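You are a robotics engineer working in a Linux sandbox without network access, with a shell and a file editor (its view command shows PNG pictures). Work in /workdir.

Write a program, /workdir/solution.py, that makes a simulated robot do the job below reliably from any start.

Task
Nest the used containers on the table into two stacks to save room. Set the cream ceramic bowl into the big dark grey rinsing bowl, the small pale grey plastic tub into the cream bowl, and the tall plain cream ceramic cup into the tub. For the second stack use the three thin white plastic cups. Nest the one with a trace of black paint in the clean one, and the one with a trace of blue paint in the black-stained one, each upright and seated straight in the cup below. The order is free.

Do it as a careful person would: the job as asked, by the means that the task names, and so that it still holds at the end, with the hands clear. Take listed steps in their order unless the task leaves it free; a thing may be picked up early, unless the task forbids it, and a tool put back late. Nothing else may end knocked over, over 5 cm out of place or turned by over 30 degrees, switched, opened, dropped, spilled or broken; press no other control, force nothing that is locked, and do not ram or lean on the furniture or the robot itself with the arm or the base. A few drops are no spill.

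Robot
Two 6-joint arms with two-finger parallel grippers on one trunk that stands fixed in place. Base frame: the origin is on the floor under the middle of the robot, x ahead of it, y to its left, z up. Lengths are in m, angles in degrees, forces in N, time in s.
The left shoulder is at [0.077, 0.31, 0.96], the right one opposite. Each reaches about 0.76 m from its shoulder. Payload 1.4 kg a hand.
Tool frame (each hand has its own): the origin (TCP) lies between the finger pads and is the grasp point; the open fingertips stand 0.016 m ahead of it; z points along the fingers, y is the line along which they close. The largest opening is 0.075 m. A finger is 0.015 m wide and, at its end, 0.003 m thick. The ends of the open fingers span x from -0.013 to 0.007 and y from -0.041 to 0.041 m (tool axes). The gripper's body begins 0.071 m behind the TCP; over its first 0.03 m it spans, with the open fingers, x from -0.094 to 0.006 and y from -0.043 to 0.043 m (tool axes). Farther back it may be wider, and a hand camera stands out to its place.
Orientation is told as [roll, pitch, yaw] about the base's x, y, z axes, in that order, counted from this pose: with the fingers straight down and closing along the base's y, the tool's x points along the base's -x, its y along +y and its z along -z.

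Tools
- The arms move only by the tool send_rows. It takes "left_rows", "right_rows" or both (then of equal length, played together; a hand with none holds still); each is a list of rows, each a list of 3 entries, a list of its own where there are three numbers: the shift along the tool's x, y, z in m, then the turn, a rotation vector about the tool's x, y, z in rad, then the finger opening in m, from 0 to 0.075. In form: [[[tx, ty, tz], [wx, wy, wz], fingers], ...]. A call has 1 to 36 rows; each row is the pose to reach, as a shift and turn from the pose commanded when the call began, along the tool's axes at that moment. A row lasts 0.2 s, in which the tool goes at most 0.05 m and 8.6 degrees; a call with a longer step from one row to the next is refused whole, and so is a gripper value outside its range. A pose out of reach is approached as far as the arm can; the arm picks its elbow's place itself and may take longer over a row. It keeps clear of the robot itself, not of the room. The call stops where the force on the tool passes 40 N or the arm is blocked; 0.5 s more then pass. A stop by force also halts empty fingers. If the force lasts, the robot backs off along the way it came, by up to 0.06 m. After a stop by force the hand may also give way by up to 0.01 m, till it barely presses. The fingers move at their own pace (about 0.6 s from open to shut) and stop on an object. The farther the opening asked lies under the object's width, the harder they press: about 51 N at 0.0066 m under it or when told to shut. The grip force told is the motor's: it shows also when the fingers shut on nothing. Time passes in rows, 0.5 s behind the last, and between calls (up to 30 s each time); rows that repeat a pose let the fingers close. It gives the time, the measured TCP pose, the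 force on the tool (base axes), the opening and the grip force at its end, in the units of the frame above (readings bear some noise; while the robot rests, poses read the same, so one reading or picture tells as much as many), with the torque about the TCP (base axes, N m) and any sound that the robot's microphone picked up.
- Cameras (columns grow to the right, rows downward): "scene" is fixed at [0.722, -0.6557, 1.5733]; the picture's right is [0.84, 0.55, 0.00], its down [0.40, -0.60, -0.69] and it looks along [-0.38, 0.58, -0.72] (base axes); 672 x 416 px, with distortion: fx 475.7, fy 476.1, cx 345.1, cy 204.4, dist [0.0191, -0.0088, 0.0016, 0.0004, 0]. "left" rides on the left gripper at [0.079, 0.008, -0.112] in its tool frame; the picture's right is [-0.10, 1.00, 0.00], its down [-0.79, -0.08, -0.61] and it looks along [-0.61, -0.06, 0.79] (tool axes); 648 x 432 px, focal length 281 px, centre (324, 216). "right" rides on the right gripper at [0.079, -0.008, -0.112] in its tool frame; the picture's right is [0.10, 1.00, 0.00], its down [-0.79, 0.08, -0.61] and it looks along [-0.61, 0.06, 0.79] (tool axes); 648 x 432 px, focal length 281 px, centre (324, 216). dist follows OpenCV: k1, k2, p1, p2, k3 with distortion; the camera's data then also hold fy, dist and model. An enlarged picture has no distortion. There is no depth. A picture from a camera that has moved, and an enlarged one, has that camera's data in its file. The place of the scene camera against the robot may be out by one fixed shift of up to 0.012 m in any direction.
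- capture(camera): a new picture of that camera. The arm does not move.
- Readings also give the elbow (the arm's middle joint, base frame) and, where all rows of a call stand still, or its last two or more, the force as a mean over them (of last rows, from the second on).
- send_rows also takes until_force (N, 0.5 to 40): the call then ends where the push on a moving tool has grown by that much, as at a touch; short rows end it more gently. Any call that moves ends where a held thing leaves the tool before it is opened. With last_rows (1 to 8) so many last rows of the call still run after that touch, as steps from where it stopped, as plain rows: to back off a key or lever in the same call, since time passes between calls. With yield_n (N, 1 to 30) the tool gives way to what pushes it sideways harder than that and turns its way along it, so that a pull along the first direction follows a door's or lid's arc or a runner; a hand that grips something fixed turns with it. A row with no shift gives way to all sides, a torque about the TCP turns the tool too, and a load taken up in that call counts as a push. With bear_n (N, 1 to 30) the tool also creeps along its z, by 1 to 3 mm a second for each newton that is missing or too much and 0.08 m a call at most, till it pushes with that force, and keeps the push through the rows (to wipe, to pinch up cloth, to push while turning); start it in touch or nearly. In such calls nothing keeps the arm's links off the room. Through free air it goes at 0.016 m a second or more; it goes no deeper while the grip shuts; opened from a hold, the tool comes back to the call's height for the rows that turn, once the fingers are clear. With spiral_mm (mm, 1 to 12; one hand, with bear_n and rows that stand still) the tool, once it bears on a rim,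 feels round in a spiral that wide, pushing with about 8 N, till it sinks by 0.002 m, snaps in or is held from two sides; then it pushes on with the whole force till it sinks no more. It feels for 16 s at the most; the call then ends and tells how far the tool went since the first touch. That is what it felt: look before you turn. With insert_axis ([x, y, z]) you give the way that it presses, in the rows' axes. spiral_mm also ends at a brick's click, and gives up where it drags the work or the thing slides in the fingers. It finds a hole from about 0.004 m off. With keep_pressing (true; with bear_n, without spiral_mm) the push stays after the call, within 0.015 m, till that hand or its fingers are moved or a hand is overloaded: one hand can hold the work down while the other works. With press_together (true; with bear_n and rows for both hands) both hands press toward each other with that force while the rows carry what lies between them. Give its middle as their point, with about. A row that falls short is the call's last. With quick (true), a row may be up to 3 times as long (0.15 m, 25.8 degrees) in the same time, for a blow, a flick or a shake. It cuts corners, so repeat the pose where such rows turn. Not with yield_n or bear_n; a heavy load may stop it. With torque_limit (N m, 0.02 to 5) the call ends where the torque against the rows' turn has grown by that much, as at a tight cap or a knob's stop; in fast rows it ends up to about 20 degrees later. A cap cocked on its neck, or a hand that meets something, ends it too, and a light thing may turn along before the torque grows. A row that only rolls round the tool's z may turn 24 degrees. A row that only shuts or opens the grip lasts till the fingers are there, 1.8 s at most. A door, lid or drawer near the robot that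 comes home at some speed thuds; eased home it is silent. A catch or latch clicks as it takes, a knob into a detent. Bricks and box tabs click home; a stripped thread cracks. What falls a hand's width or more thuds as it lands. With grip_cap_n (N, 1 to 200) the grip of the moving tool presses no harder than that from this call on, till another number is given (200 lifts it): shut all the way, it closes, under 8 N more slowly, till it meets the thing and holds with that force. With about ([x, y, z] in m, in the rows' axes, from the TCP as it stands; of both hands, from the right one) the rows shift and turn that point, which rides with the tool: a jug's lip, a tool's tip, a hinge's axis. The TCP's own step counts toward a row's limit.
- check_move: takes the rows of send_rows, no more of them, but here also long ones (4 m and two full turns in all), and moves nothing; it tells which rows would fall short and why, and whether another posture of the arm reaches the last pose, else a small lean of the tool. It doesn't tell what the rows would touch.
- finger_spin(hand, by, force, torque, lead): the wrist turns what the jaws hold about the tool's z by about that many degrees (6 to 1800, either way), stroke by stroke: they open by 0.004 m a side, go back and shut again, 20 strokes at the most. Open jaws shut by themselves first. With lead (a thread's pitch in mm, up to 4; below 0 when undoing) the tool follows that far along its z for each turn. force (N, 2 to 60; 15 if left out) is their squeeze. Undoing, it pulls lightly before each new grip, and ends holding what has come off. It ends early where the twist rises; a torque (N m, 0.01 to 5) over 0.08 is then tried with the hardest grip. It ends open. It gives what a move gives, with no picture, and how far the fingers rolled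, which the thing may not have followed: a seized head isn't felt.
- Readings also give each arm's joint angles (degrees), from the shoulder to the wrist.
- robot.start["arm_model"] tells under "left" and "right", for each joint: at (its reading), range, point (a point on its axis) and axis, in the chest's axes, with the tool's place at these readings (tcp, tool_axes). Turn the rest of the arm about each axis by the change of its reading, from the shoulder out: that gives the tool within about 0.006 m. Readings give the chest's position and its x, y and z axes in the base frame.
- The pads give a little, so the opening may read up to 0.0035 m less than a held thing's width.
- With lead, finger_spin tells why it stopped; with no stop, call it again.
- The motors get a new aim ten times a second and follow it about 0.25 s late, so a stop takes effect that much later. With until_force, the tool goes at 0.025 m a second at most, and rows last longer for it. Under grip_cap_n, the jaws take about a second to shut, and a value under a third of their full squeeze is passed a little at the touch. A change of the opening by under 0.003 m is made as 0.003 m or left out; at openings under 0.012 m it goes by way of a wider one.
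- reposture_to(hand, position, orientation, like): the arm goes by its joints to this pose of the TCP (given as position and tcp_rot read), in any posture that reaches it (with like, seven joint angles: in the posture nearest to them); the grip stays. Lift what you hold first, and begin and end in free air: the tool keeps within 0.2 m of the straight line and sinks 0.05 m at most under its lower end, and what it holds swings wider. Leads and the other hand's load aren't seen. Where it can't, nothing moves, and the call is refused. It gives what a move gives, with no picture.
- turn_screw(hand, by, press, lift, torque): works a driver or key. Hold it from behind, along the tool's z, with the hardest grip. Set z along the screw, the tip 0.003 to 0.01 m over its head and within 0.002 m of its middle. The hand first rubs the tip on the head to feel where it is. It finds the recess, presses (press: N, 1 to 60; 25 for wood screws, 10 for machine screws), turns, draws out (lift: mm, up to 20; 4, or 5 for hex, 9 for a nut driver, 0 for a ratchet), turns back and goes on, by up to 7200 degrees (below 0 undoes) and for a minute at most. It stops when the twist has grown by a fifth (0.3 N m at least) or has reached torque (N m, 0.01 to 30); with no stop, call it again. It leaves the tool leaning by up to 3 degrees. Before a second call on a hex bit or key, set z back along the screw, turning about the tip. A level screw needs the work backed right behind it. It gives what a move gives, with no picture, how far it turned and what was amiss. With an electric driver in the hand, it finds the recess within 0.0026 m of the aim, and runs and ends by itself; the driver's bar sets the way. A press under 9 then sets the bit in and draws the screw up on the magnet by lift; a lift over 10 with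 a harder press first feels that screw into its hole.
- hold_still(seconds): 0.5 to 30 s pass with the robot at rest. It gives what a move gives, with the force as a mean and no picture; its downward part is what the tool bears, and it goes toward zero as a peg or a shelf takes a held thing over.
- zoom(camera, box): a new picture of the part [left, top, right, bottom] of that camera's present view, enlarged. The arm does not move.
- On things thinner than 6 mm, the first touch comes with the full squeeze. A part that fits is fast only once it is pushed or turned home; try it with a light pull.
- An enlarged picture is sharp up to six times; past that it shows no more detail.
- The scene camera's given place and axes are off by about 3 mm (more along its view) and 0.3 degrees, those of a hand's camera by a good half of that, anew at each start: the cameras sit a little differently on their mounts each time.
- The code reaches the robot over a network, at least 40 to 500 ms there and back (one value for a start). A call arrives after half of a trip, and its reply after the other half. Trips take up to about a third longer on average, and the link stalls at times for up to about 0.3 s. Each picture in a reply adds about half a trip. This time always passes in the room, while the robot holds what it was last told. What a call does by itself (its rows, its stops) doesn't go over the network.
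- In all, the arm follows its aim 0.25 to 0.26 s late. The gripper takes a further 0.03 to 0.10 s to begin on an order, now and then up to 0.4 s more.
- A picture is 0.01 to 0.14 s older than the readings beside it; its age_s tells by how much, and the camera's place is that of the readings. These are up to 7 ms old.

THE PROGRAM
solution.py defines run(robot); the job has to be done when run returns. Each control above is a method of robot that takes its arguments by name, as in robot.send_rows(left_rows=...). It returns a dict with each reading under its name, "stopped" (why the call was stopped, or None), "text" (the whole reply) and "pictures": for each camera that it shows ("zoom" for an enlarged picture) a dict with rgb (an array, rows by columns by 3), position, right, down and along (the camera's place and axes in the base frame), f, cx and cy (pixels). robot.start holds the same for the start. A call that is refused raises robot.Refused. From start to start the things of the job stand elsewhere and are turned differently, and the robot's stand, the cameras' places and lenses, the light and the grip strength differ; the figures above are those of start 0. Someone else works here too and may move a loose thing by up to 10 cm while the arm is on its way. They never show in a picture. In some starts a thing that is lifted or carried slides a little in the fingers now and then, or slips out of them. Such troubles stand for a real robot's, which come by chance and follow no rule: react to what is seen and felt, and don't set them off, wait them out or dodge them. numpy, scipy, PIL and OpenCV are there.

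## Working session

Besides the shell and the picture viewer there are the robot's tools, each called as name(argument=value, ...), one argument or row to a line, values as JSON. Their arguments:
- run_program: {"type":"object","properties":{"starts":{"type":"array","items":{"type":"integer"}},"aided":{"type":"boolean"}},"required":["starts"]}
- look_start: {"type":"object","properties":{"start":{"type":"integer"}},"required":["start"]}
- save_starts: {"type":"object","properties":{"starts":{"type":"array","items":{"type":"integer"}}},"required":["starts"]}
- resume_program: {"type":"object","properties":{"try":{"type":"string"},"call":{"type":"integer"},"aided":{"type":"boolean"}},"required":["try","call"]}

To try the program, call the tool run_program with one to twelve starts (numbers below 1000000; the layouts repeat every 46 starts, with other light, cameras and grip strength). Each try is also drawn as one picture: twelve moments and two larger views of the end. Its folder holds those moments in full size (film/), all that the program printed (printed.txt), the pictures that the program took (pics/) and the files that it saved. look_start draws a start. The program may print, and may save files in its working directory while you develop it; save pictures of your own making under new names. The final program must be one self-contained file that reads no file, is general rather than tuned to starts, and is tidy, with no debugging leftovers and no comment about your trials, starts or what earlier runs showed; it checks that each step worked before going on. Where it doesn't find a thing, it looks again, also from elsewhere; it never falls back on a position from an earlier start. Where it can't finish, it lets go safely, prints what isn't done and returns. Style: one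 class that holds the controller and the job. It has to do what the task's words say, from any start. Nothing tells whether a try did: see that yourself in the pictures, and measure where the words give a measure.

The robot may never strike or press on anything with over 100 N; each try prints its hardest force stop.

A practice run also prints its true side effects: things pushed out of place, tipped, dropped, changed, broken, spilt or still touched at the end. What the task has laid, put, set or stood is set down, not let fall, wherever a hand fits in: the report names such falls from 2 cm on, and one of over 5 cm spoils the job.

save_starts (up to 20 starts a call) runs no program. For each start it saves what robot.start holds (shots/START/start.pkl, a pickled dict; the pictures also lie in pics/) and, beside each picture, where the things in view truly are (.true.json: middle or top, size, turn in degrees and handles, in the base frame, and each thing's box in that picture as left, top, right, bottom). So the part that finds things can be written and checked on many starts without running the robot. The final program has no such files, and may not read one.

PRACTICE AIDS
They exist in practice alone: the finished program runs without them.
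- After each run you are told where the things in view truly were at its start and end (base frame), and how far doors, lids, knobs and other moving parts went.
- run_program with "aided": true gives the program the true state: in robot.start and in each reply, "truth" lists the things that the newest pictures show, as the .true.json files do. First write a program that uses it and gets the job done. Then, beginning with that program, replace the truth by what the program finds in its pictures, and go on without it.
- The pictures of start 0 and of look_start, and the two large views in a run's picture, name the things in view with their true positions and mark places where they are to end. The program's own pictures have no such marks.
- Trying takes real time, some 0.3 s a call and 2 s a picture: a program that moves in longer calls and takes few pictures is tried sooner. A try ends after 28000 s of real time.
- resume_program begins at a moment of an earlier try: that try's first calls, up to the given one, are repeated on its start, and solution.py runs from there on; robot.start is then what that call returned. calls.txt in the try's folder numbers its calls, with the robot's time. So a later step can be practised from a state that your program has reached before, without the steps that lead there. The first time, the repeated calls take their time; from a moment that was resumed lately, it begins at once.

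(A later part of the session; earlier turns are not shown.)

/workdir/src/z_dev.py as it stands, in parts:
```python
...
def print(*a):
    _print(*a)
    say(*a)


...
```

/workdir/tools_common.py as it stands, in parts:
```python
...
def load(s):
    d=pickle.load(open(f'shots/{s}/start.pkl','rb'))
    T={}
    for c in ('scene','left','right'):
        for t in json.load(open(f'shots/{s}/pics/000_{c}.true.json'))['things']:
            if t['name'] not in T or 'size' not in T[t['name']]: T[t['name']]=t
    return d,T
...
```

```bash
cd /workdir && cat > solution.py <<'EOF'
import numpy as np
from scipy.spatial.transform import Rotation as R
def run(robot):
    s = robot.start
    print(s["text"][:1500])
    r = robot.hold_still(seconds=0.5)
    print(r["text"])
    axes = R.from_euler("xyz", r["right_tcp_rot"], degrees=True).as_matrix() @ np.diag([-1., 1, -1])
    for name, d in (("down", [0, 0, -1.]), ("z", axes[:, 2]), ("up", [0, 0, 1.]), ("x", [1., 0, 0]), ("-y", [0, -1., 0]), ("+y", [0, 1., 0])):
        v = axes.T @ np.array(d)
        rows = [[(v * 0.015 * k).tolist(), [0, 0, 0], 0.035] for k in range(1, 7)]
        print(name, robot.check_move(right_rows=rows)["text"])
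    v = axes[:, 2] * 0.06 + np.array([0, 0, -0.014])
    v = axes.T @ v
    rows = [[(v * k / 3).tolist(), [0, 0, 0], 0.035] for k in range(1, 4)]
    print(robot.send_rows(right_rows=rows)["text"])
EOF
```

```text
(no output)
```

resume_program(
  try="029_start24",
  call=218,
)

```text
start 24: the program ran to its end; ended at 314 s after 8 calls; force stops 0; side effects: none; picture: runs/030_start24/film.png
truly, at the start (base frame, m): blank bowl middle [0.691, 0.388, 0.778], turned -43.0 degrees; grey rinsing bowl middle [0.544, 0.115, 0.782], turned 124.0 degrees; shard tub middle [0.764, 0.156, 0.78], turned -135.0 degrees; blank cup middle [0.56, -0.246, 0.795], turned -122.0 degrees; black paint cup middle [0.377, 0.002, 0.778], turned 136.0 degrees; mixing cup middle [0.412, -0.185, 0.778], turned 162.0 degrees; blue paint cup middle [0.278, -0.221, 0.778], turned -42.0 degrees; leopard spotted pot middle [0.396, -0.449, 0.845], turned -135.0 degrees
truly, at the end (base frame, m): blank bowl middle [0.544, 0.111, 0.787], turned -78.0 degrees; grey rinsing bowl middle [0.543, 0.114, 0.782], turned 124.0 degrees; shard tub middle [0.543, 0.11, 0.804], turned -129.0 degrees; blank cup middle [0.544, 0.112, 0.823], turned -88.0 degrees; black paint cup middle [0.412, -0.185, 0.81], turned 102.0 degrees; mixing cup middle [0.412, -0.185, 0.778], turned 162.0 degrees; blue paint cup middle [0.278, -0.221, 0.778], turned -42.0 degrees; leopard spotted pot middle [0.396, -0.449, 0.845], turned -135.0 degrees; lilac turntable middle [0.378, -0.454, 0.782], turned to -0.0 degrees (shut 0.0, open 360.0); banding wheel middle [0.378, -0.454, 0.761], turned -135.0 degrees
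truly, parts that move: lilac turntable turns from 0 (shut) to 360 (open) degrees: -0 at the start, -0 to -0 on the way, -0 at the end; kitchen scale tare button slides from 0 (shut) to 2 (open) mm: -0 at the start, -0 to -0 on the way, -0 at the end
taken
clock: 312.6
left_position: [0.1273, 0.5626, 1.0233]
left_tcp_rot: [0.0, -5.4, 75.1]
left_force: [0.3, 0.8, 0.1]
left_mean force: [0.19, 0.14, -0.16]
left_ft_torque: [0.02, -0.03, 0.01]
left_width: 0.0309
left_grip_force: 0.0
left_joint angles: [-75.6, 5.2, 0.0, 88.5, 80.9, 90.0, -0.5]
left_elbow: [0.0711, 0.3429, 1.2229]
right_position: [0.231, -0.2024, 0.906]
right_tcp_rot: [-7.6, -19.2, 38.3]
right_force: [0.5, -0.8, 1.6]
right_mean force: [-0.19, -0.31, 1.2]
right_ft_torque: [0.04, 0.03, -0.01]
right_width: 0.0328
right_grip_force: 0.0
right_joint angles: [36.0, -24.3, 0.0, 140.6, 44.3, 96.9, -2.1]
right_elbow: [-0.0119, -0.352, 1.2012]
chest position: [-0.0, -0.0001, 0.9601]
chest axes: [[1.0, 0.0, 0.0], [0.0, 1.0, 0.0], [0.0, 0.0, 1.0]]
down right hand would fall short: row 1, 2, 3, 4, 5, 6 (row 1: the arm would meet the robot's body; short by 0.015 m and 0.0 degrees; another posture of the arm reaches the last pose)
z right hand would fall short: row 1, 2, 3, 4 (row 1: the arm would meet the robot's body; short by 0.011 m and 0.0 degrees; another posture of the arm reaches the last pose)
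up every row is in reach
x every row is in reach
-y right hand would fall short: row 1, 2, 3, 4, 5, 6 (row 1: the arm would meet the robot's body; short by 0.015 m and 0.0 degrees; another posture of the arm reaches the last pose)
+y every row is in reach
clock: 314.0
left_position: [0.1272, 0.5626, 1.0234]
left_tcp_rot: [0.0, -5.4, 75.1]
left_force: [1.1, 1.2, 0.4]
left_ft_torque: [-0.02, -0.01, 0.04]
left_width: 0.0309
left_grip_force: 0.0
left_joint angles: [-75.6, 5.2, 0.0, 88.5, 80.9, 90.0, -0.5]
left_elbow: [0.0711, 0.3429, 1.2229]
right_position: [0.2307, -0.2023, 0.9051]
right_tcp_rot: [-7.6, -19.0, 38.3]
right_force: [0.9, 0.0, 2.6]
right_ft_torque: [0.0, 0.08, 0.01]
right_width: 0.0358
right_grip_force: 0.0
right_joint angles: [36.1, -24.1, 0.0, 140.7, 44.1, 96.9, -2.1]
right_elbow: [-0.0112, -0.352, 1.2009]
right hand out of reach, approached as far as the arm can: row 1 (row 1: the arm would meet the robot's body; short by 0.023 m and 0.0 degrees)
right joints allow a turn about the tool's z of: [0.0, -130.0]
chest position: [-0.0, -0.0001, 0.9601]
chest axes: [[1.0, 0.0, 0.0], [0.0, 1.0, 0.0], [0.0, 0.0, 1.0]]
```

```bash
cd /workdir && cp final_v2.py solution.py && cat src/c_arm.py; ls shots | tr '\n' ' '; python3 - <<'EOF'
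import json,glob,numpy as np
P=[]
for f in glob.glob('shots/*/**/*scene*.true.json',recursive=True):
    d=json.load(open(f))
    d=d if isinstance(d,list) else d.get('things',d)
    for t in d:
        if any(k in t['name'] for k in ('bowl','tub','cup')):
            P.append((f.split('/')[1],t['name'],*(t.get('middle') or t.get('top'))))
P.sort(key=lambda p:min(np.hypot(p[2]-0.077,p[3]-s) for s in (0.31,-0.31)))
for p in P[:14]: print(p, round(min(np.hypot(p[2]-0.077,p[3]-s) for s in (0.31,-0.31)),3))
print(min(p[2] for p in P))
EOF
```

```text
# --------------------------------------------------------------------------------------- gripper and arm

# A finger in slices along the tool's z: z, least x, greatest x, thickness.
FINGER = np.array([[0.016, -0.005, 0.007, 0.003], [0.006, -0.012, 0.008, 0.0045], [-0.005, -0.020, 0.009, 0.007],
                   [-0.020, -0.030, 0.011, 0.011], [-0.034, -0.041, 0.012, 0.016], [-0.047, -0.060, 0.013, 0.020],
                   [-0.060, -0.087, 0.015, 0.023], [-0.074, -0.087, 0.015, 0.023]])
FINE_FINGER = np.stack([np.interp(np.linspace(0, 5, 16), range(len(FINGER)), c) for c in FINGER.T], 1)
# Flat fingers that span more of a round wall than this squeeze it out as they shut.
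LONGEST_BITE = 0.039
# The gripper's body, its motor, and the camera on its stalk.
HOUSING = np.concatenate([box_points(np.linspace(-0.094, 0.015, 5), np.linspace(-0.046, 0.046, 5), [-0.1, -0.068]),
                          box_points([-0.085, -0.003], [-0.04, 0.0, 0.04], [-0.135, -0.17, -0.2]),
                          *[box_points([x], [-0.019, 0.0, 0.019], [z]) for x, z in
                            ((0.025, -0.133), (0.05, -0.128), (0.071, -0.118), (0.087, -0.106), (0.099, -0.123),
                             (0.084, -0.136))]])


def finger_points(side, width, slices=FINE_FINGER, count=3):
    z, back, front, thick = (column[:, None, None] for column in slices.T)
    x = back + (front - back) * np.linspace(0, 1, count)[:, None]
    y = side * (width / 2 + thick * np.array([0.0, 1.0]))
    return np.stack(np.broadcast_arrays(x, y, z), -1).reshape(-1, 3)


def both_fingers(width):
    return np.concatenate([finger_points(side, width) for side in (-1, 1)])


def clearance(points, things):
    """Least distance from each set of points to the walls and floors of containers."""
    least = np.full(points.shape[:-2], 1.0)
    for thing in things:
        form = thing.shape
        r, z = radial(thing, points)
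        near = (r < form.radius + 0.06) & (z < 0.05)
        corners = np.vstack([form.wall, [0.0, -form.height]])
        lines = np.diff(corners, axis=0)
        offset = np.stack([r[near], z[near]], -1)[:, None] - corners[:-1]
        share = np.clip((offset * lines).sum(-1) / (lines ** 2).sum(-1), 0, 1)
        gaps = np.full(r.shape, 0.05)
        gaps[near] = np.linalg.norm(offset - share[..., None] * lines, axis=-1).min(-1) * form.oval
        gaps -= (r < wall_radius(form, z)) * min(form.radius - form.inner, 0.003)
        least = np.minimum(least, gaps.min(-1))
    return least


def flare_of(form):
    return np.arctan2(form.radius - wall_radius(form, -form.pinch), form.pinch)


def up_the_wall(thing, tool):
    """The direction in which the fingers leave a container's wall."""
    out = unit(apply(inverse(thing.pose), tool[:3, 3]) * [1, 1, 0])
    return thing.pose[:3, :3] @ unit(UP + out * np.tan(flare_of(thing.shape)))


def pinch(form, side, tilt, depth, skew=0.0):
    """The tool's pose, in a container's frame, that holds the wall, and the opening that the wall takes up.

    side says which finger is outside, tilt leans the fingers forward in the plane of the wall, and depth is
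    how far they reach down it.  skew turns them out of that plane, so that they meet the wall's near side.
    """
    flare = flare_of(form)
    out, down = np.array([np.cos(flare), 0, -np.sin(flare)]), -np.array([np.sin(flare), 0, np.cos(flare)])
    level = np.cross(side * out, down)
    c, s = np.cos(np.radians(tilt)), np.sin(np.radians(tilt))
    x, _, z = np.minimum(finger_points(1, 0.0, count=12), [FINGER[0, 2], 1, 1]).T
    along, deep = c * x - s * z, s * x + c * z
    depth = min(depth, LONGEST_BITE * c / max(s, 0.1))
    patch = along[deep > deep.max() - depth]
    width = form.radius - np.sqrt(form.inner ** 2 - (np.ptp(patch) / 2) ** 2)
    middle = [form.radius, 0, 0] - out * width / 2
    place = middle + down * (depth - deep.max()) - level * ((patch.min() + patch.max()) / 2 - 0.002)
    tool = frame(place, np.column_stack([c * level + s * down, side * out, c * down - s * level]))
    skew = np.radians(skew)
    return motion(np.r_[0, 0, 0, -side * skew * UP], middle) @ tool, width + np.ptp(patch) * np.sin(skew)


def cover(view, points, margin):
    """Mark the hull of the points as not clear in the view."""
    if (apply(inverse(view.pose), points)[:, 2] > 0.005).all():
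        hull = cv2.convexHull(np.rint(np.clip(project(view, points), -20000, 20000)).astype(np.int32))
        cv2.fillPoly(view.clear, [hull], 0)
        cv2.polylines(view.clear, [hull], True, 0, int(2 * margin + 1))


def cover_gripper(view, tool, width):
    margin = 3 + 0.012 * view.focal[0]
    for side in (-1, 1):
        for k in range(len(FINGER) - 1):
            cover(view, apply(tool, finger_points(side, width, FINGER[k:k + 2])), margin)
    half = max(0.046, width / 2 + 0.023)
    cover(view, apply(tool, box_points([-0.094, 0.015], [-half, half], [-0.1, -0.068])), margin)


def arm_links(start, hand):
    """Link lengths and joint ranges, from the description that the robot gives."""
    told = start["arm_model"][hand]
    used = [0, 1, 3, 4, 5, 6]
    base, shoulder, elbow, wrist, side, last = np.array(told["point"])[used]
    x, _, z = np.array(told["tool_axes"])
    crossing = last + z * np.dot(side - last, z)
    upper, fore = elbow - shoulder, wrist - elbow
    bend = np.arccos(np.dot(unit(upper), unit(fore)))
    return Record(foot=np.array([base[0], base[1], shoulder[2]]) + start["chest position"],
                  shoulder=np.linalg.norm((shoulder - base)[:2]), upper=np.linalg.norm(upper),
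                  fore=np.linalg.norm(fore), wrist=np.linalg.norm(crossing - wrist),
                  crook=np.radians(told["at"][3]) - bend, tool_length=np.dot(told["tcp"] - crossing, z),
                  tool_offset=np.dot(told["tcp"] - crossing, x), range=np.array(told["range"])[used],
                  sense=-1 if hand == "left" else 1)


def posture(links, tools):
    """The arm, elbow up, at tool poses: its joints' angles (degrees), places and axes, and the spare reach."""
    x, z = tools[..., :3, 0], tools[..., :3, 2]
    crossing = tools[..., :3, 3] - links.tool_length * z - links.tool_offset * x
    outward = unit((crossing - links.foot) * [1, 1, 0])
    hinge = np.cross(UP, outward)

    def in_plane(angle):
        return np.sin(angle)[..., None] * outward + np.cos(angle)[..., None] * UP

    swing = np.arctan2(outward[..., 1], outward[..., 0])
    pitch = np.arctan2((z * outward).sum(-1), z[..., 2]) % (2 * np.pi)
    shoulder, wrist = links.foot + links.shoulder * outward, crossing - links.wrist * in_plane(pitch)
    out, high = ((wrist - shoulder) * outward).sum(-1), (wrist - shoulder)[..., 2]
    span, upper, fore = np.hypot(out, high), links.upper, links.fore
    bend = np.arccos(np.clip((span ** 2 - upper ** 2 - fore ** 2) / (2 * upper * fore), -1, 1))
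    lift = np.arctan2(out, high) - np.arctan2(fore * np.sin(bend), upper + fore * np.cos(bend))
    elbow = bend + links.crook
    sway = np.pi / 2 - links.sense * np.arcsin(np.clip((z * hinge).sum(-1), -1, 1))
    pin = in_plane(pitch + np.pi / 2)
    roll = np.arctan2((np.cross(pin, x) * z).sum(-1), (pin * x).sum(-1))
    angles = np.stack([links.sense * swing, lift, elbow, pitch - lift - elbow, sway, links.sense * roll], -1)
    places = np.broadcast_arrays(links.foot, shoulder, shoulder + upper * in_plane(lift), wrist, crossing, crossing)
    axes = np.broadcast_arrays(UP, hinge, hinge, hinge, pin, z)
    return Record(angles=np.degrees(angles), places=np.stack(places, -2), axes=np.stack(axes, -2), swing=swing,
                  outward=outward, spare=upper + fore - span)


def shortfall(value, wanted):
    """A cost that grows from 0 to 1 as a value drops from what is wanted to 0, and is endless under that."""
    return np.where(value < 0, np.inf, np.clip(1 - value / wanted, 0, 1) ** 2)


def blend(start, end, shares):
    """Poses on the straight way between two."""
    return nudged(start, np.asarray(shares)[:, None] * twist_between(start, end))


def swing_between(links, start, end, count=25):
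    """Poses on the way between two that goes round the arm's first joint."""
    swings = [posture(links, pose).swing for pose in (start, end)]
    ends = [motion(np.r_[0, 0, 0, -swing * UP], links.foot) @ pose for swing, pose in zip(swings, (start, end))]
    twists = np.outer(np.linspace(*swings, count), np.r_[0, 0, 0, UP])
    return motion(twists, links.foot) @ blend(*ends, np.linspace(0, 1, count))


def paced(way, spare, step, degrees):
    """Poses, one for each row, that run along a way with a soft start and stop.

    spare is the reach that is left at each pose: near full stretch the elbow has to swing far for a short
    step, and the hand keeps to its way only if it goes slowly there.
    """
    twists = twist_between(way[:-1], way[1:])
    rows = np.max([np.linalg.norm(twists[:, :3], axis=1) / step,
                   np.linalg.norm(twists[:, 3:], axis=1) / np.radians(degrees),
                   np.abs(np.diff(3.2 / np.sqrt(np.maximum(spare, 0.008))))], 0)
    run = np.r_[0, np.cumsum(rows + 1e-9)]
    count = np.arange(int(run[-1]) + 2)
    speed = np.minimum(np.minimum(count + 1, count[::-1] + 1), 2)
    at = np.interp(np.cumsum(speed) / speed.sum() * run[-1], run, np.arange(len(way)))
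    index = np.minimum(at.astype(int), len(way) - 2)
    return nudged(way[index], (at - index)[:, None] * twists[index])


def heading(yaw, tilt):
    """Tool axes that lean the fingers by tilt (degrees) from straight down toward the direction yaw (rad)."""
    yaw, tilt = np.broadcast_arrays(yaw, np.radians(tilt))
    return turn(yaw[..., None] * UP) @ turn(tilt[..., None] * np.array([0.0, -1.0, 0.0])) @ TOOL_DOWN
0 1 10 11 12 13 14 15 16 17 18 19 2 3 4 5 6 7 8 9 Traceback (most recent call last):
  File "<stdin>", line 8, in <module>
TypeError: Value after * must be an iterable, not NoneType
```

```bash
cd /workdir && cat src/e_see.py
```

```text
    # --------------------------------------------------------------------------------------------- seeing

    def scene_view(self, box=None):
        if box is None:
            view = make_view(self.robot.capture(camera="scene")["pictures"]["scene"])
        else:
            view = make_view(self.robot.zoom(camera="scene", box=[int(v) for v in box])["pictures"]["zoom"])
        view.pose = shifted(view.pose, self.scene_shift)
        cube = box_points(*[[-0.028, 0.028]] * 3)
        for arm in self.arms:
            tool = self.tool(arm)
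            cover_gripper(view, tool, self.width(arm))
            cover(view, apply(tool, HOUSING[HOUSING[:, 0] < 0.02]), 2)
            places = posture(arm.links, tool).places
            for one, other in zip(places[:4], places[1:5]):
                cover(view, np.concatenate([one + cube, other + cube]), 2)
        return view

    def close_up(self, point, radius):
        """An enlarged scene picture of what lies round a point; None where the camera doesn't see it."""
        whole = self.whole_scene
        middle = project(whole, point)
        if np.any(middle < 0) or np.any(middle > whole.size):
            return None
        half = radius * whole.focal[0] / np.linalg.norm(point - whole.pose[:3, 3])
        half = np.clip(half / whole.size[1], 1 / 12, 1 / 2) * whole.size
        middle = np.clip(middle, half, whole.size - half)
        return self.scene_view(np.r_[middle - half, middle + half])

    def close_up_of(self, thing):
        return self.close_up(thing.pose[:3, 3] - UP * thing.shape.height / 3, thing.shape.radius + 0.03)

    def look(self, arm):
        """Take a picture with a hand's camera, and by it tie the arm to the map and check its load."""
        view = make_view(self.robot.capture(camera=arm.hand)["pictures"][arm.hand])
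        reading = view.pose @ inverse(arm.mount)
        kept = np.r_[np.ones(9), np.full(6, min(self.nearness(arm, reading), 0.9))]
        arm.error, arm.doubt, arm.seen_at = arm.error * kept, arm.doubt * np.outer(kept, kept), reading
        arm.doubt[9:, 9:] += (1 - kept[-1] ** 2) * LOCAL_ERROR
        tool = self.on_map(arm, reading)
        view.pose = tool @ arm.mount
        cover_gripper(view, tool, self.width(arm))
        if arm.load:
            self.measure_grip(arm, view, tool)
        slopes = self.error_slopes(arm, reading)
        doubt = slopes @ arm.doubt @ slopes.T
        held = [arm.load] if arm.load else []
        result = locate(view, self.standing_things(), held, doubt, tool[:3, 3])
        if result.support > (0.35 if arm.tied else 0.45) and result.count > (30 if arm.tied else 150):
            gain = arm.doubt @ slopes.T @ np.linalg.inv(doubt)
            arm.error = arm.error - gain @ result.twist
            arm.doubt = arm.doubt + gain @ (result.doubt - doubt) @ gain.T
            arm.tied = True
            tool = self.on_map(arm, reading)
            view.pose = tool @ arm.mount
        if arm.load:
            arm.load.pose = tool @ arm.grip
        view.result = result  # DEV
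        return view

    def measure_grip(self, arm, view, tool):
        """See how the load sits in the fingers."""
        arm.load.pose = tool @ arm.grip
        axes = block_diag(tool[:3, :3], tool[:3, :3])
        doubt = axes @ doubt_of([0.004, 0.002, 0.004], [3, 6, 4]) @ axes.T
        near, far = (locate(view, [arm.load], self.things, scale * doubt, tool[:3, 3]) for scale in (1, 6))
        result = far if far.support > max(near.support + 0.08, 0.47) else near
        view.grip_result = result  # DEV
        if result.support > 0.42:
            arm.load.pose = result.move @ arm.load.pose
            arm.grip = inverse(tool) @ arm.load.pose

    def stack_of(self, thing):
        """A thing and all that stand in it."""
        return [thing] + [t for guest in self.things if guest.host is thing for t in self.stack_of(guest)]

    @staticmethod
    def base_of(thing):
        while thing.host:
            thing = thing.host
        return thing

    def check_place(self, view, thing):
        """Whether the view shows a thing's stack where the map has it (None if it can't tell); refines the map."""
        stack = self.stack_of(self.base_of(thing))
        leans = lean_of(stack[0].pose) > 3
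        doubt = doubt_of(0.004, 3) if leans else doubt_of([0.004, 0.004, 0.0015], [0.3, 0.3, 3])
        result = locate(view, stack, self.things, doubt)
        view.place_result = result  # DEV
        if result.count < 25:
            return None
        if result.support < 0.4:
            return False
        for member in stack:
            member.pose = result.move @ member.pose
        if len(stack) > 1:
            self.measure(view, stack[-1], doubt_of(0.001, [1, 1, 0.1]))
        return True

    def measure(self, view, thing, doubt):
        """Fit one thing by itself; False if the view doesn't show it well."""
        result = locate(view, [thing], self.things, doubt)
        view.measure_result = result  # DEV
        if result.count < 50 or result.support < 0.5:
            return False
        thing.pose = result.move @ thing.pose
        return True

    def confirm(self, arm, thing):
        """Look whether a thing still stands in its place; the scene camera helps where the hand's is in doubt."""
        seen = self.check_place(self.look(arm), thing)
        if seen:
            return
        view = self.close_up_of(self.base_of(thing))
        in_scene = self.check_place(view, thing) if view else None
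        if seen is False and in_scene is not False:
            self.last = self.robot.hold_still(seconds=1.0)
            arm.doubt[9:, 9:] += 4 * LOCAL_ERROR
            seen = self.check_place(self.look(arm), thing)
        if seen is False and in_scene:
            raise Setback(f"the {arm.hand} hand's camera can't make out the {thing.name}")
        if not seen and False in (seen, in_scene):
            self.give_up_place(self.base_of(thing), "is no longer where it was")

    def cross_check(self, thing, host):
        """How far the scene camera sees a held thing off its place on the map, level and against its host."""
        view = self.close_up_of(thing)
        if view is None:
            return np.zeros(3)
        held = locate(view, [thing], self.things, doubt_of([0.004, 0.004, 0.0015], [2, 2, 0.1]))
        below = locate(view, self.stack_of(self.base_of(host)), self.things,
                       doubt_of([0.004, 0.004, 0.0015], [0.3, 0.3, 2]), host.pose[:3, 3])
        if min(held.count, below.count) < 40 or held.support < 0.6 or below.support < 0.45:
            return np.zeros(3)
        return (apply(held.move, foot_of(thing)) - foot_of(thing) - below.twist[:3]) * [1, 1, 0]

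    def viewpoint(self, point, distance=0.25, steepest=25, arms=None, around=0):
        """An arm and a pose from which its camera sees a point from high above."""
        best = None
        for arm in arms or self.arms:
            tilt, slant, yaw = box_points(np.arange(0, 61, 10), np.arange(steepest, 71, 5), [-25, -12, 0, 12, 25]).T
            way = point - arm.links.foot
            bearing = np.arctan2(way[1], way[0]) + np.radians(yaw + around)
            sight = -(heading(bearing, slant)[..., 2])
            axes = heading(bearing, tilt)
            tools = frame(point + distance * sight - axes @ arm.mount[:3, 3], axes)
            off = slant - tilt
            cost = self.strain(arm, tools) + slant / 25 + ((off - 20) / 15) ** 2 \
                + np.where((off < 10) | (off > 40) | (tools[:, 2, 3] < TABLE + 0.135), np.inf, 0) + 0.3 * arm.parked
            if best is None or cost.min() < best[0]:
                best = cost.min(), arm, tools[cost.argmin()]
        if np.isinf(best[0]):
            return self.viewpoint(point, distance + 0.08, steepest, arms, around) if distance < 0.6 else None
        return best[1:]

    def look_at(self, point, **options):
        """Move an empty hand to where its camera sees a point, and look; None if no hand gets there."""
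        self.empty_hands()
        found = self.viewpoint(point, **options)
        if found is None:
            return None
        if not found[0].tied:
            self.tie(found[0])
            found = self.viewpoint(point, **options)
        return found and self.look_from(*found)

    def look_from(self, arm, pose):
        arm.opening = 0.075
        self.travel(arm, pose)
        return self.look(arm)

    def tie(self, arm):
        """Find out an arm's errors from views of the whole map."""
        places = np.array([thing.pose[:3, 3] for thing in self.standing_things()])
        nearest = places[np.argsort(np.linalg.norm(places - arm.links.foot, axis=1))]
        for point, distance in ((nearest[:4].mean(0), 0.34), (nearest[:2].mean(0), 0.28), (places.mean(0), 0.4)):
            found = None if arm.tied else self.viewpoint(point, distance, arms=[arm])
            if found:
                self.look_from(*found)
        if not arm.tied:
            raise Setback(f"the {arm.hand} hand's camera doesn't show the containers")

    # ------------------------------------------------------------------------------------------ searching

    def forget(self, thing):
        """Take a thing, with what stands in it, off the map."""
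        stack = self.stack_of(thing)
        for arm in self.arms:
            if arm.load is thing:
                arm.load = None
        self.things = [other for other in self.things if other not in stack]
        self.lost.append(stack)
        thing.host = None
        if len(stack) == 1:
            thing.pose = stood_up(thing.pose, thing.shape, thing.pose[:3, 3] + UP)

    def give_up_place(self, thing, why):
        """Break off the step, because a thing has to be looked for."""
        self.forget(thing)
        self.searched = False
        raise Setback(f"the {thing.name} {why}")

    def has_room(self, guess):
        """Whether a guessed container stands clear of the known ones, and within the arms' range."""
        return all(apart(guess, t) > 0.9 * (guess.shape.radius * guess.shape.oval + t.shape.radius * t.shape.oval)
                   for t in self.standing_things()) \
            and any(np.linalg.norm((guess.pose[:3, 3] - arm.links.foot)[:2]) < 0.82 for arm in self.arms)

    def identify(self, view, stack):
        """The move that lays a guessed stack on what the view shows; None if it shows no such stack."""
        result = locate(view, stack, self.things, doubt_of([0.005, 0.005, 0.006], [0.3, 0.3, 8]))
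        stack = moved(stack, result.move)
        if result.count > 60 and result.support > (0.55 if len(stack) == 1 else 0.48) \
                and abs(foot_of(stack[0])[2] - TABLE) < 0.02 and self.has_room(stack[0]) \
                and has_its_colour(view, stack[-1], self.things + stack[:-1]):
            return result.move
        return None

    def search(self, view, area=WORK_AREA, enlarge=False):
        """Put those of the lost containers on the map that a view shows."""
        guesses = [guess for stack in self.lost for guess in candidates(view, stack, 4, area, self.standing_things())]
        tried = []
        for guess in sorted(guesses, key=lambda g: -g.support):
            stack = moved(guess.stack, guess.move)
            again = any(t.kind == stack[0].kind and apart(t, stack[0]) < 0.004 for t in tried)
            if guess.stack in self.lost and guess.support > 0.3 and self.has_room(stack[0]) and not again:
                tried.append(stack[0])
                near = self.close_up_of(stack[0]) if enlarge else view
                move = self.identify(near, stack) if near else None
                if move is not None:
                    for thing in guess.stack:
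                        thing.pose, thing.seen_in = move @ guess.move @ thing.pose, near
                    self.regain(guess.stack)

    def regain(self, stack):
        """Put a stack back on the map.  A cup could be any of the three, so it has to be named anew."""
        self.lost.remove(stack)
        self.things += stack
        if len(stack) == 1:
            stack[0].name, stack[0].marks = stack[0].kind, np.zeros(3)

    def search_fallen(self, view, place):
        """Look near a place for lost containers that lean or lie; a find has to fit a view from close by, too."""
        for stack in [stack for stack in self.lost if len(stack) == 1 and stack[0].pose[:2, 3].any()]:
            guesses = tumbled(view, stack[0].kind, place, self.things)[:8]
            near = self.look_at(guesses[0].pose[:3, 3], distance=0.26) if guesses else None
            best, support = None, 0.45
            for guess in guesses if near else []:
                sight = np.r_[unit(guess.pose[:3, 3] - view.pose[:3, 3]), 0, 0, 0]
                second = locate(near, [guess], self.things, doubt_of(0.006, 5) + np.outer(sight, sight) * 0.025 ** 2)
                guess.pose = second.move @ guess.pose
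                first = locate(view, [guess], self.things, doubt_of(0.002, 1))
                if second.count > 50 and min(first.support, second.support) > support \
                        and could_rest(guess, self.things):
                    best, support = guess.pose, min(first.support, second.support)
                say("      fallen", guess.pose[:3, 3] * 1000, round(lean_of(guess.pose)), round(first.support, 2), round(second.support, 2), second.count, could_rest(guess, self.things))  # DEV
            if best is not None:
                stack[0].pose = best
                self.regain(stack)

    def review(self):
        """Bring the map up to date: what fell or was moved may have pushed other things."""
        for thing in [thing for thing in self.things if not thing.host]:
            view, pose = self.close_up_of(thing), thing.pose
            if view and lean_of(pose) < 3 and self.check_place(view, thing) is False:
                self.forget(thing)
                self.search(self.whole_scene, enlarge=True)
                for stack in [stack for stack in self.lost if stack[0] is thing]:
                    self.regain(stack)

    def empty_hands(self):
        for arm in self.arms:
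            if arm.load:
                self.put_down(arm)

    def clear_the_view(self):
        """Swing both arms aside and take a picture of the whole table."""
        self.empty_hands()
        for arm in self.arms:
            if not arm.parked:
                self.park(arm)
        self.whole_scene = self.scene_view()

    def survey(self):
        """Make the map."""
        self.clear_the_view()
        self.search(self.whole_scene, enlarge=True)
        if self.things:
            self.scene_shift = UP * np.median([TABLE - foot_of(thing)[2] for thing in self.things])
            self.whole_scene.pose = shifted(self.whole_scene.pose, self.scene_shift)
        for thing in self.things:
            view = thing.seen_in
            view.pose = shifted(view.pose, self.scene_shift)
            thing.pose = stood_up(shifted(thing.pose, self.scene_shift), thing.shape, view.pose[:3, 3])
            if thing.kind == "cup":
                thing.marks = floor_marks(view, thing, self.things)

    def searches(self):
        """Look for what is lost, first near by and then farther off; yields after each look."""
        def around(place):
            return [(middle - 0.18, middle + 0.18) for middle in place[:2]]

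        places = [stack[0].pose[:3, 3] for stack in self.lost if stack[0].pose[:2, 3].any()]
        for arm, place in product([arm for arm in self.arms if arm.load], places):
            yield self.search(self.look(arm), around(place))
            self.take_route(arm, self.stand_back(arm, self.tool(arm)))
            yield self.search(self.look(arm), around(place))
        self.clear_the_view()
        if places:
            self.review()
        yield self.search(self.whole_scene, enlarge=True)
        farther = [place + step for step in box_points([-0.14, 0.14], [-0.14, 0.14], [0]) for place in places]
        if not all(stack[0].pose[:2, 3].any() for stack in self.lost):
            farther += list(box_points([0.38, 0.66], [-0.42, -0.14, 0.14, 0.42], [TABLE]))
        for group in (places, farther):
            self.clear_the_view()
            views = [(view, place) for place in group for view in [self.close_up(place, 0.2)] if view]
            for view, place in views:
                yield self.search(view, around(place), enlarge=True)
            for view, place in views:
                yield self.search_fallen(view, place)
            for place in group:
                view = self.look_at(place, distance=0.33)
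                if view:
                    yield self.search(view, around(place))
                    yield self.search_fallen(view, place)

    def find_lost(self):
        """Search; a stack that isn't found whole may have lost its top, which is then looked for by itself."""
        for _ in self.searches():
            if not self.lost:
                break
        tops = [stack.pop() for stack in self.lost if len(stack) > 1]
        for top in tops:
            self.forget(top)
        self.searched = not tops
```

```bash
cd /workdir && cat > solution.py <<'EOF'
import json, re
import numpy as np
from scipy.spatial.transform import Rotation as R
DOWN = np.diag([-1., 1, -1])
def run(robot):
    s = robot.start
    rng = np.random.default_rng(1)
    out = []
    for k in range(900):
        hand = "right" if k % 3 else "left"
        sign = -1 if hand == "right" else 1
        p0 = np.array(s[hand + "_position"]); a0 = R.from_euler("xyz", s[hand + "_tcp_rot"], degrees=True).as_matrix() @ DOWN
        az = -sign * np.radians(rng.uniform(-50, 95)); z = rng.uniform(0.77, 1.02)
        yaw = az + np.radians(rng.uniform(-100, 100) if k % 2 else rng.uniform(-30, 30)); tilt = rng.uniform(0, 45); roll = rng.uniform(-20, 20)
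        axes = (R.from_rotvec([0, 0, yaw]) * R.from_rotvec([0, -np.radians(tilt), 0]) * R.from_rotvec([np.radians(roll), 0, 0])).as_matrix() @ DOWN
        radii = 0.42 - 0.01 * np.arange(36)
        places = np.array([0.077, sign * 0.31, z]) + radii[:, None] * np.array([np.cos(az), np.sin(az), 0])
        w = R.from_matrix(a0.T @ axes).as_rotvec().tolist()
        rows = [[(a0.T @ (p - p0)).tolist(), w, 0.035] for p in places]
        try:
            r = robot.check_move(**{hand + "_rows": rows})
        except robot.Refused as e:
            print(e); continue
        if k < 3: print(r)
        out.append(dict(hand=hand, places=places.tolist(), axes=axes.tolist(), text=r["text"]))
    json.dump(out, open("probe.json", "w"))
EOF
```

```text
(no output)
```

run_program(
  starts=[0],
  aided=true,
)

```text
start 0: the program ran to its end; ended at 136 s after 900 calls; force stops 0; side effects: none; picture: runs/031_start0/film.png
truly, at the start (base frame, m): blank bowl middle [0.415, 0.238, 0.778], turned 136.0 degrees; grey rinsing bowl middle [0.399, 0.018, 0.782], turned -172.0 degrees; shard tub middle [0.58, 0.2, 0.78], turned -90.0 degrees; blank cup middle [0.722, -0.139, 0.795], turned 29.0 degrees; black paint cup middle [0.366, -0.374, 0.778], turned 39.0 degrees; mixing cup middle [0.384, -0.209, 0.778], turned -2.0 degrees; blue paint cup middle [0.506, -0.307, 0.778], turned 109.0 degrees
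truly, at the end (base frame, m): blank bowl middle [0.415, 0.238, 0.778], turned 136.0 degrees; grey rinsing bowl middle [0.399, 0.018, 0.782], turned -172.0 degrees; shard tub middle [0.58, 0.2, 0.78], turned -90.0 degrees; blank cup middle [0.722, -0.139, 0.795], turned 29.0 degrees; black paint cup middle [0.366, -0.374, 0.778], turned 39.0 degrees; mixing cup middle [0.384, -0.209, 0.778], turned -2.0 degrees; blue paint cup middle [0.506, -0.307, 0.778], turned 109.0 degrees
wl', 'centre': [0.415, 0.238, 0.778], 'size': [0.14, 0.136, 0.056], 'yaw': 136.0, 'tilt': 0, 'foot_top_z': [0.75, 0.806]}, {'name': 'grey rinsing bowl', 'centre': [0.399, 0.018, 0.782], 'size': [0.218, 0.17, 0.064], 'yaw': -172.0, 'tilt': 0, 'foot_top_z': [0.75, 0.814]}, {'name': 'shard tub', 'centre': [0.58, 0.2, 0.78], 'size': [0.1, 0.098, 0.06], 'yaw': -90.0, 'tilt': 0, 'foot_top_z': [0.75, 0.81]}, {'name': 'blank cup', 'centre': [0.722, -0.139, 0.795], 'size': [0.084, 0.082, 0.09], 'yaw': 29.0, 'tilt': 0, 'foot_top_z': [0.75, 0.84]}, {'name': 'black paint cup', 'centre': [0.366, -0.374, 0.778], 'size': [0.068, 0.066, 0.055], 'yaw': 39.0, 'tilt': 0, 'foot_top_z': [0.75, 0.805]}, {'name': 'mixing cup', 'centre': [0.384, -0.209, 0.778], 'size': [0.068, 0.066, 0.055], 'yaw': -2.0, 'tilt': 0, 'foot_top_z': [0.75, 0.805]}, {'name': 'blue paint cup', 'centre': [0.506, -0.307, 0.778], 'size': [0.068, 0.066, 0.055], 'yaw': 109.0, 'tilt': 0, 'foot_top_z': [0.75, 0.805]}], 'pictures': {}}
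{'stopped': None, 'text': "right hand would fall short: row 22, 23, 24, 25, 26, 27, 28, 29, 30, 31, 32, 33, 34, 35, 36 (row 22: the arm would meet the robot's body; short by 0.011 m and 0.0 degrees; no clear posture reaches the last pose from here)", 'right hand would fall short': "row 22, 23, 24, 25, 26, 27, 28, 29, 30, 31, 32, 33, 34, 35, 36 (row 22: the arm would meet the robot's body; short by 0.011 m and 0.0 degrees; no clear posture reaches the last pose from here)", 'truth': [{'name': 'blank bowl', 'centre': [0.415, 0.238, 0.778], 'size': [0.14, 0.136, 0.056], 'yaw': 136.0, 'tilt': 0, 'foot_top_z': [0.75, 0.806]}, {'name': 'grey rinsing bowl', 'centre': [0.399, 0.018, 0.782], 'size': [0.218, 0.17, 0.064], 'yaw': -172.0, 'tilt': 0, 'foot_top_z': [0.75, 0.814]}, {'name': 'shard tub', 'centre': [0.58, 0.2, 0.78], 'size': [0.1, 0.098, 0.06], 'yaw': -90.0, 'tilt': 0, 'foot_top_z': [0.75, 0.81]}, {'name': 'blank cup', 'centre': [0.722, -0.139, 0.795], 'size': [0.084, 0.082, 0.09], 'yaw': 29.0, 'tilt': 0, 'foot_top_z': [0.75, 0.84]}, {'name': 'black paint cup', 'centre': [0.366, -0.374, 0.778], 'size': [0.068, 0.066, 0.055], 'yaw': 39.0, 'tilt': 0, 'foot_top_z': [0.75, 0.805]}, {'name': 'mixing cup', 'centre': [0.384, -0.209, 0.778], 'size': [0.068, 0.066, 0.055], 'yaw': -2.0, 'tilt': 0, 'foot_top_z': [0.75, 0.805]}, {'name': 'blue paint cup', 'centre': [0.506, -0.307, 0.778], 'size': [0.068, 0.066, 0.055], 'yaw': 109.0, 'tilt': 0, 'foot_top_z': [0.75, 0.805]}], 'pictures': {}}
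```

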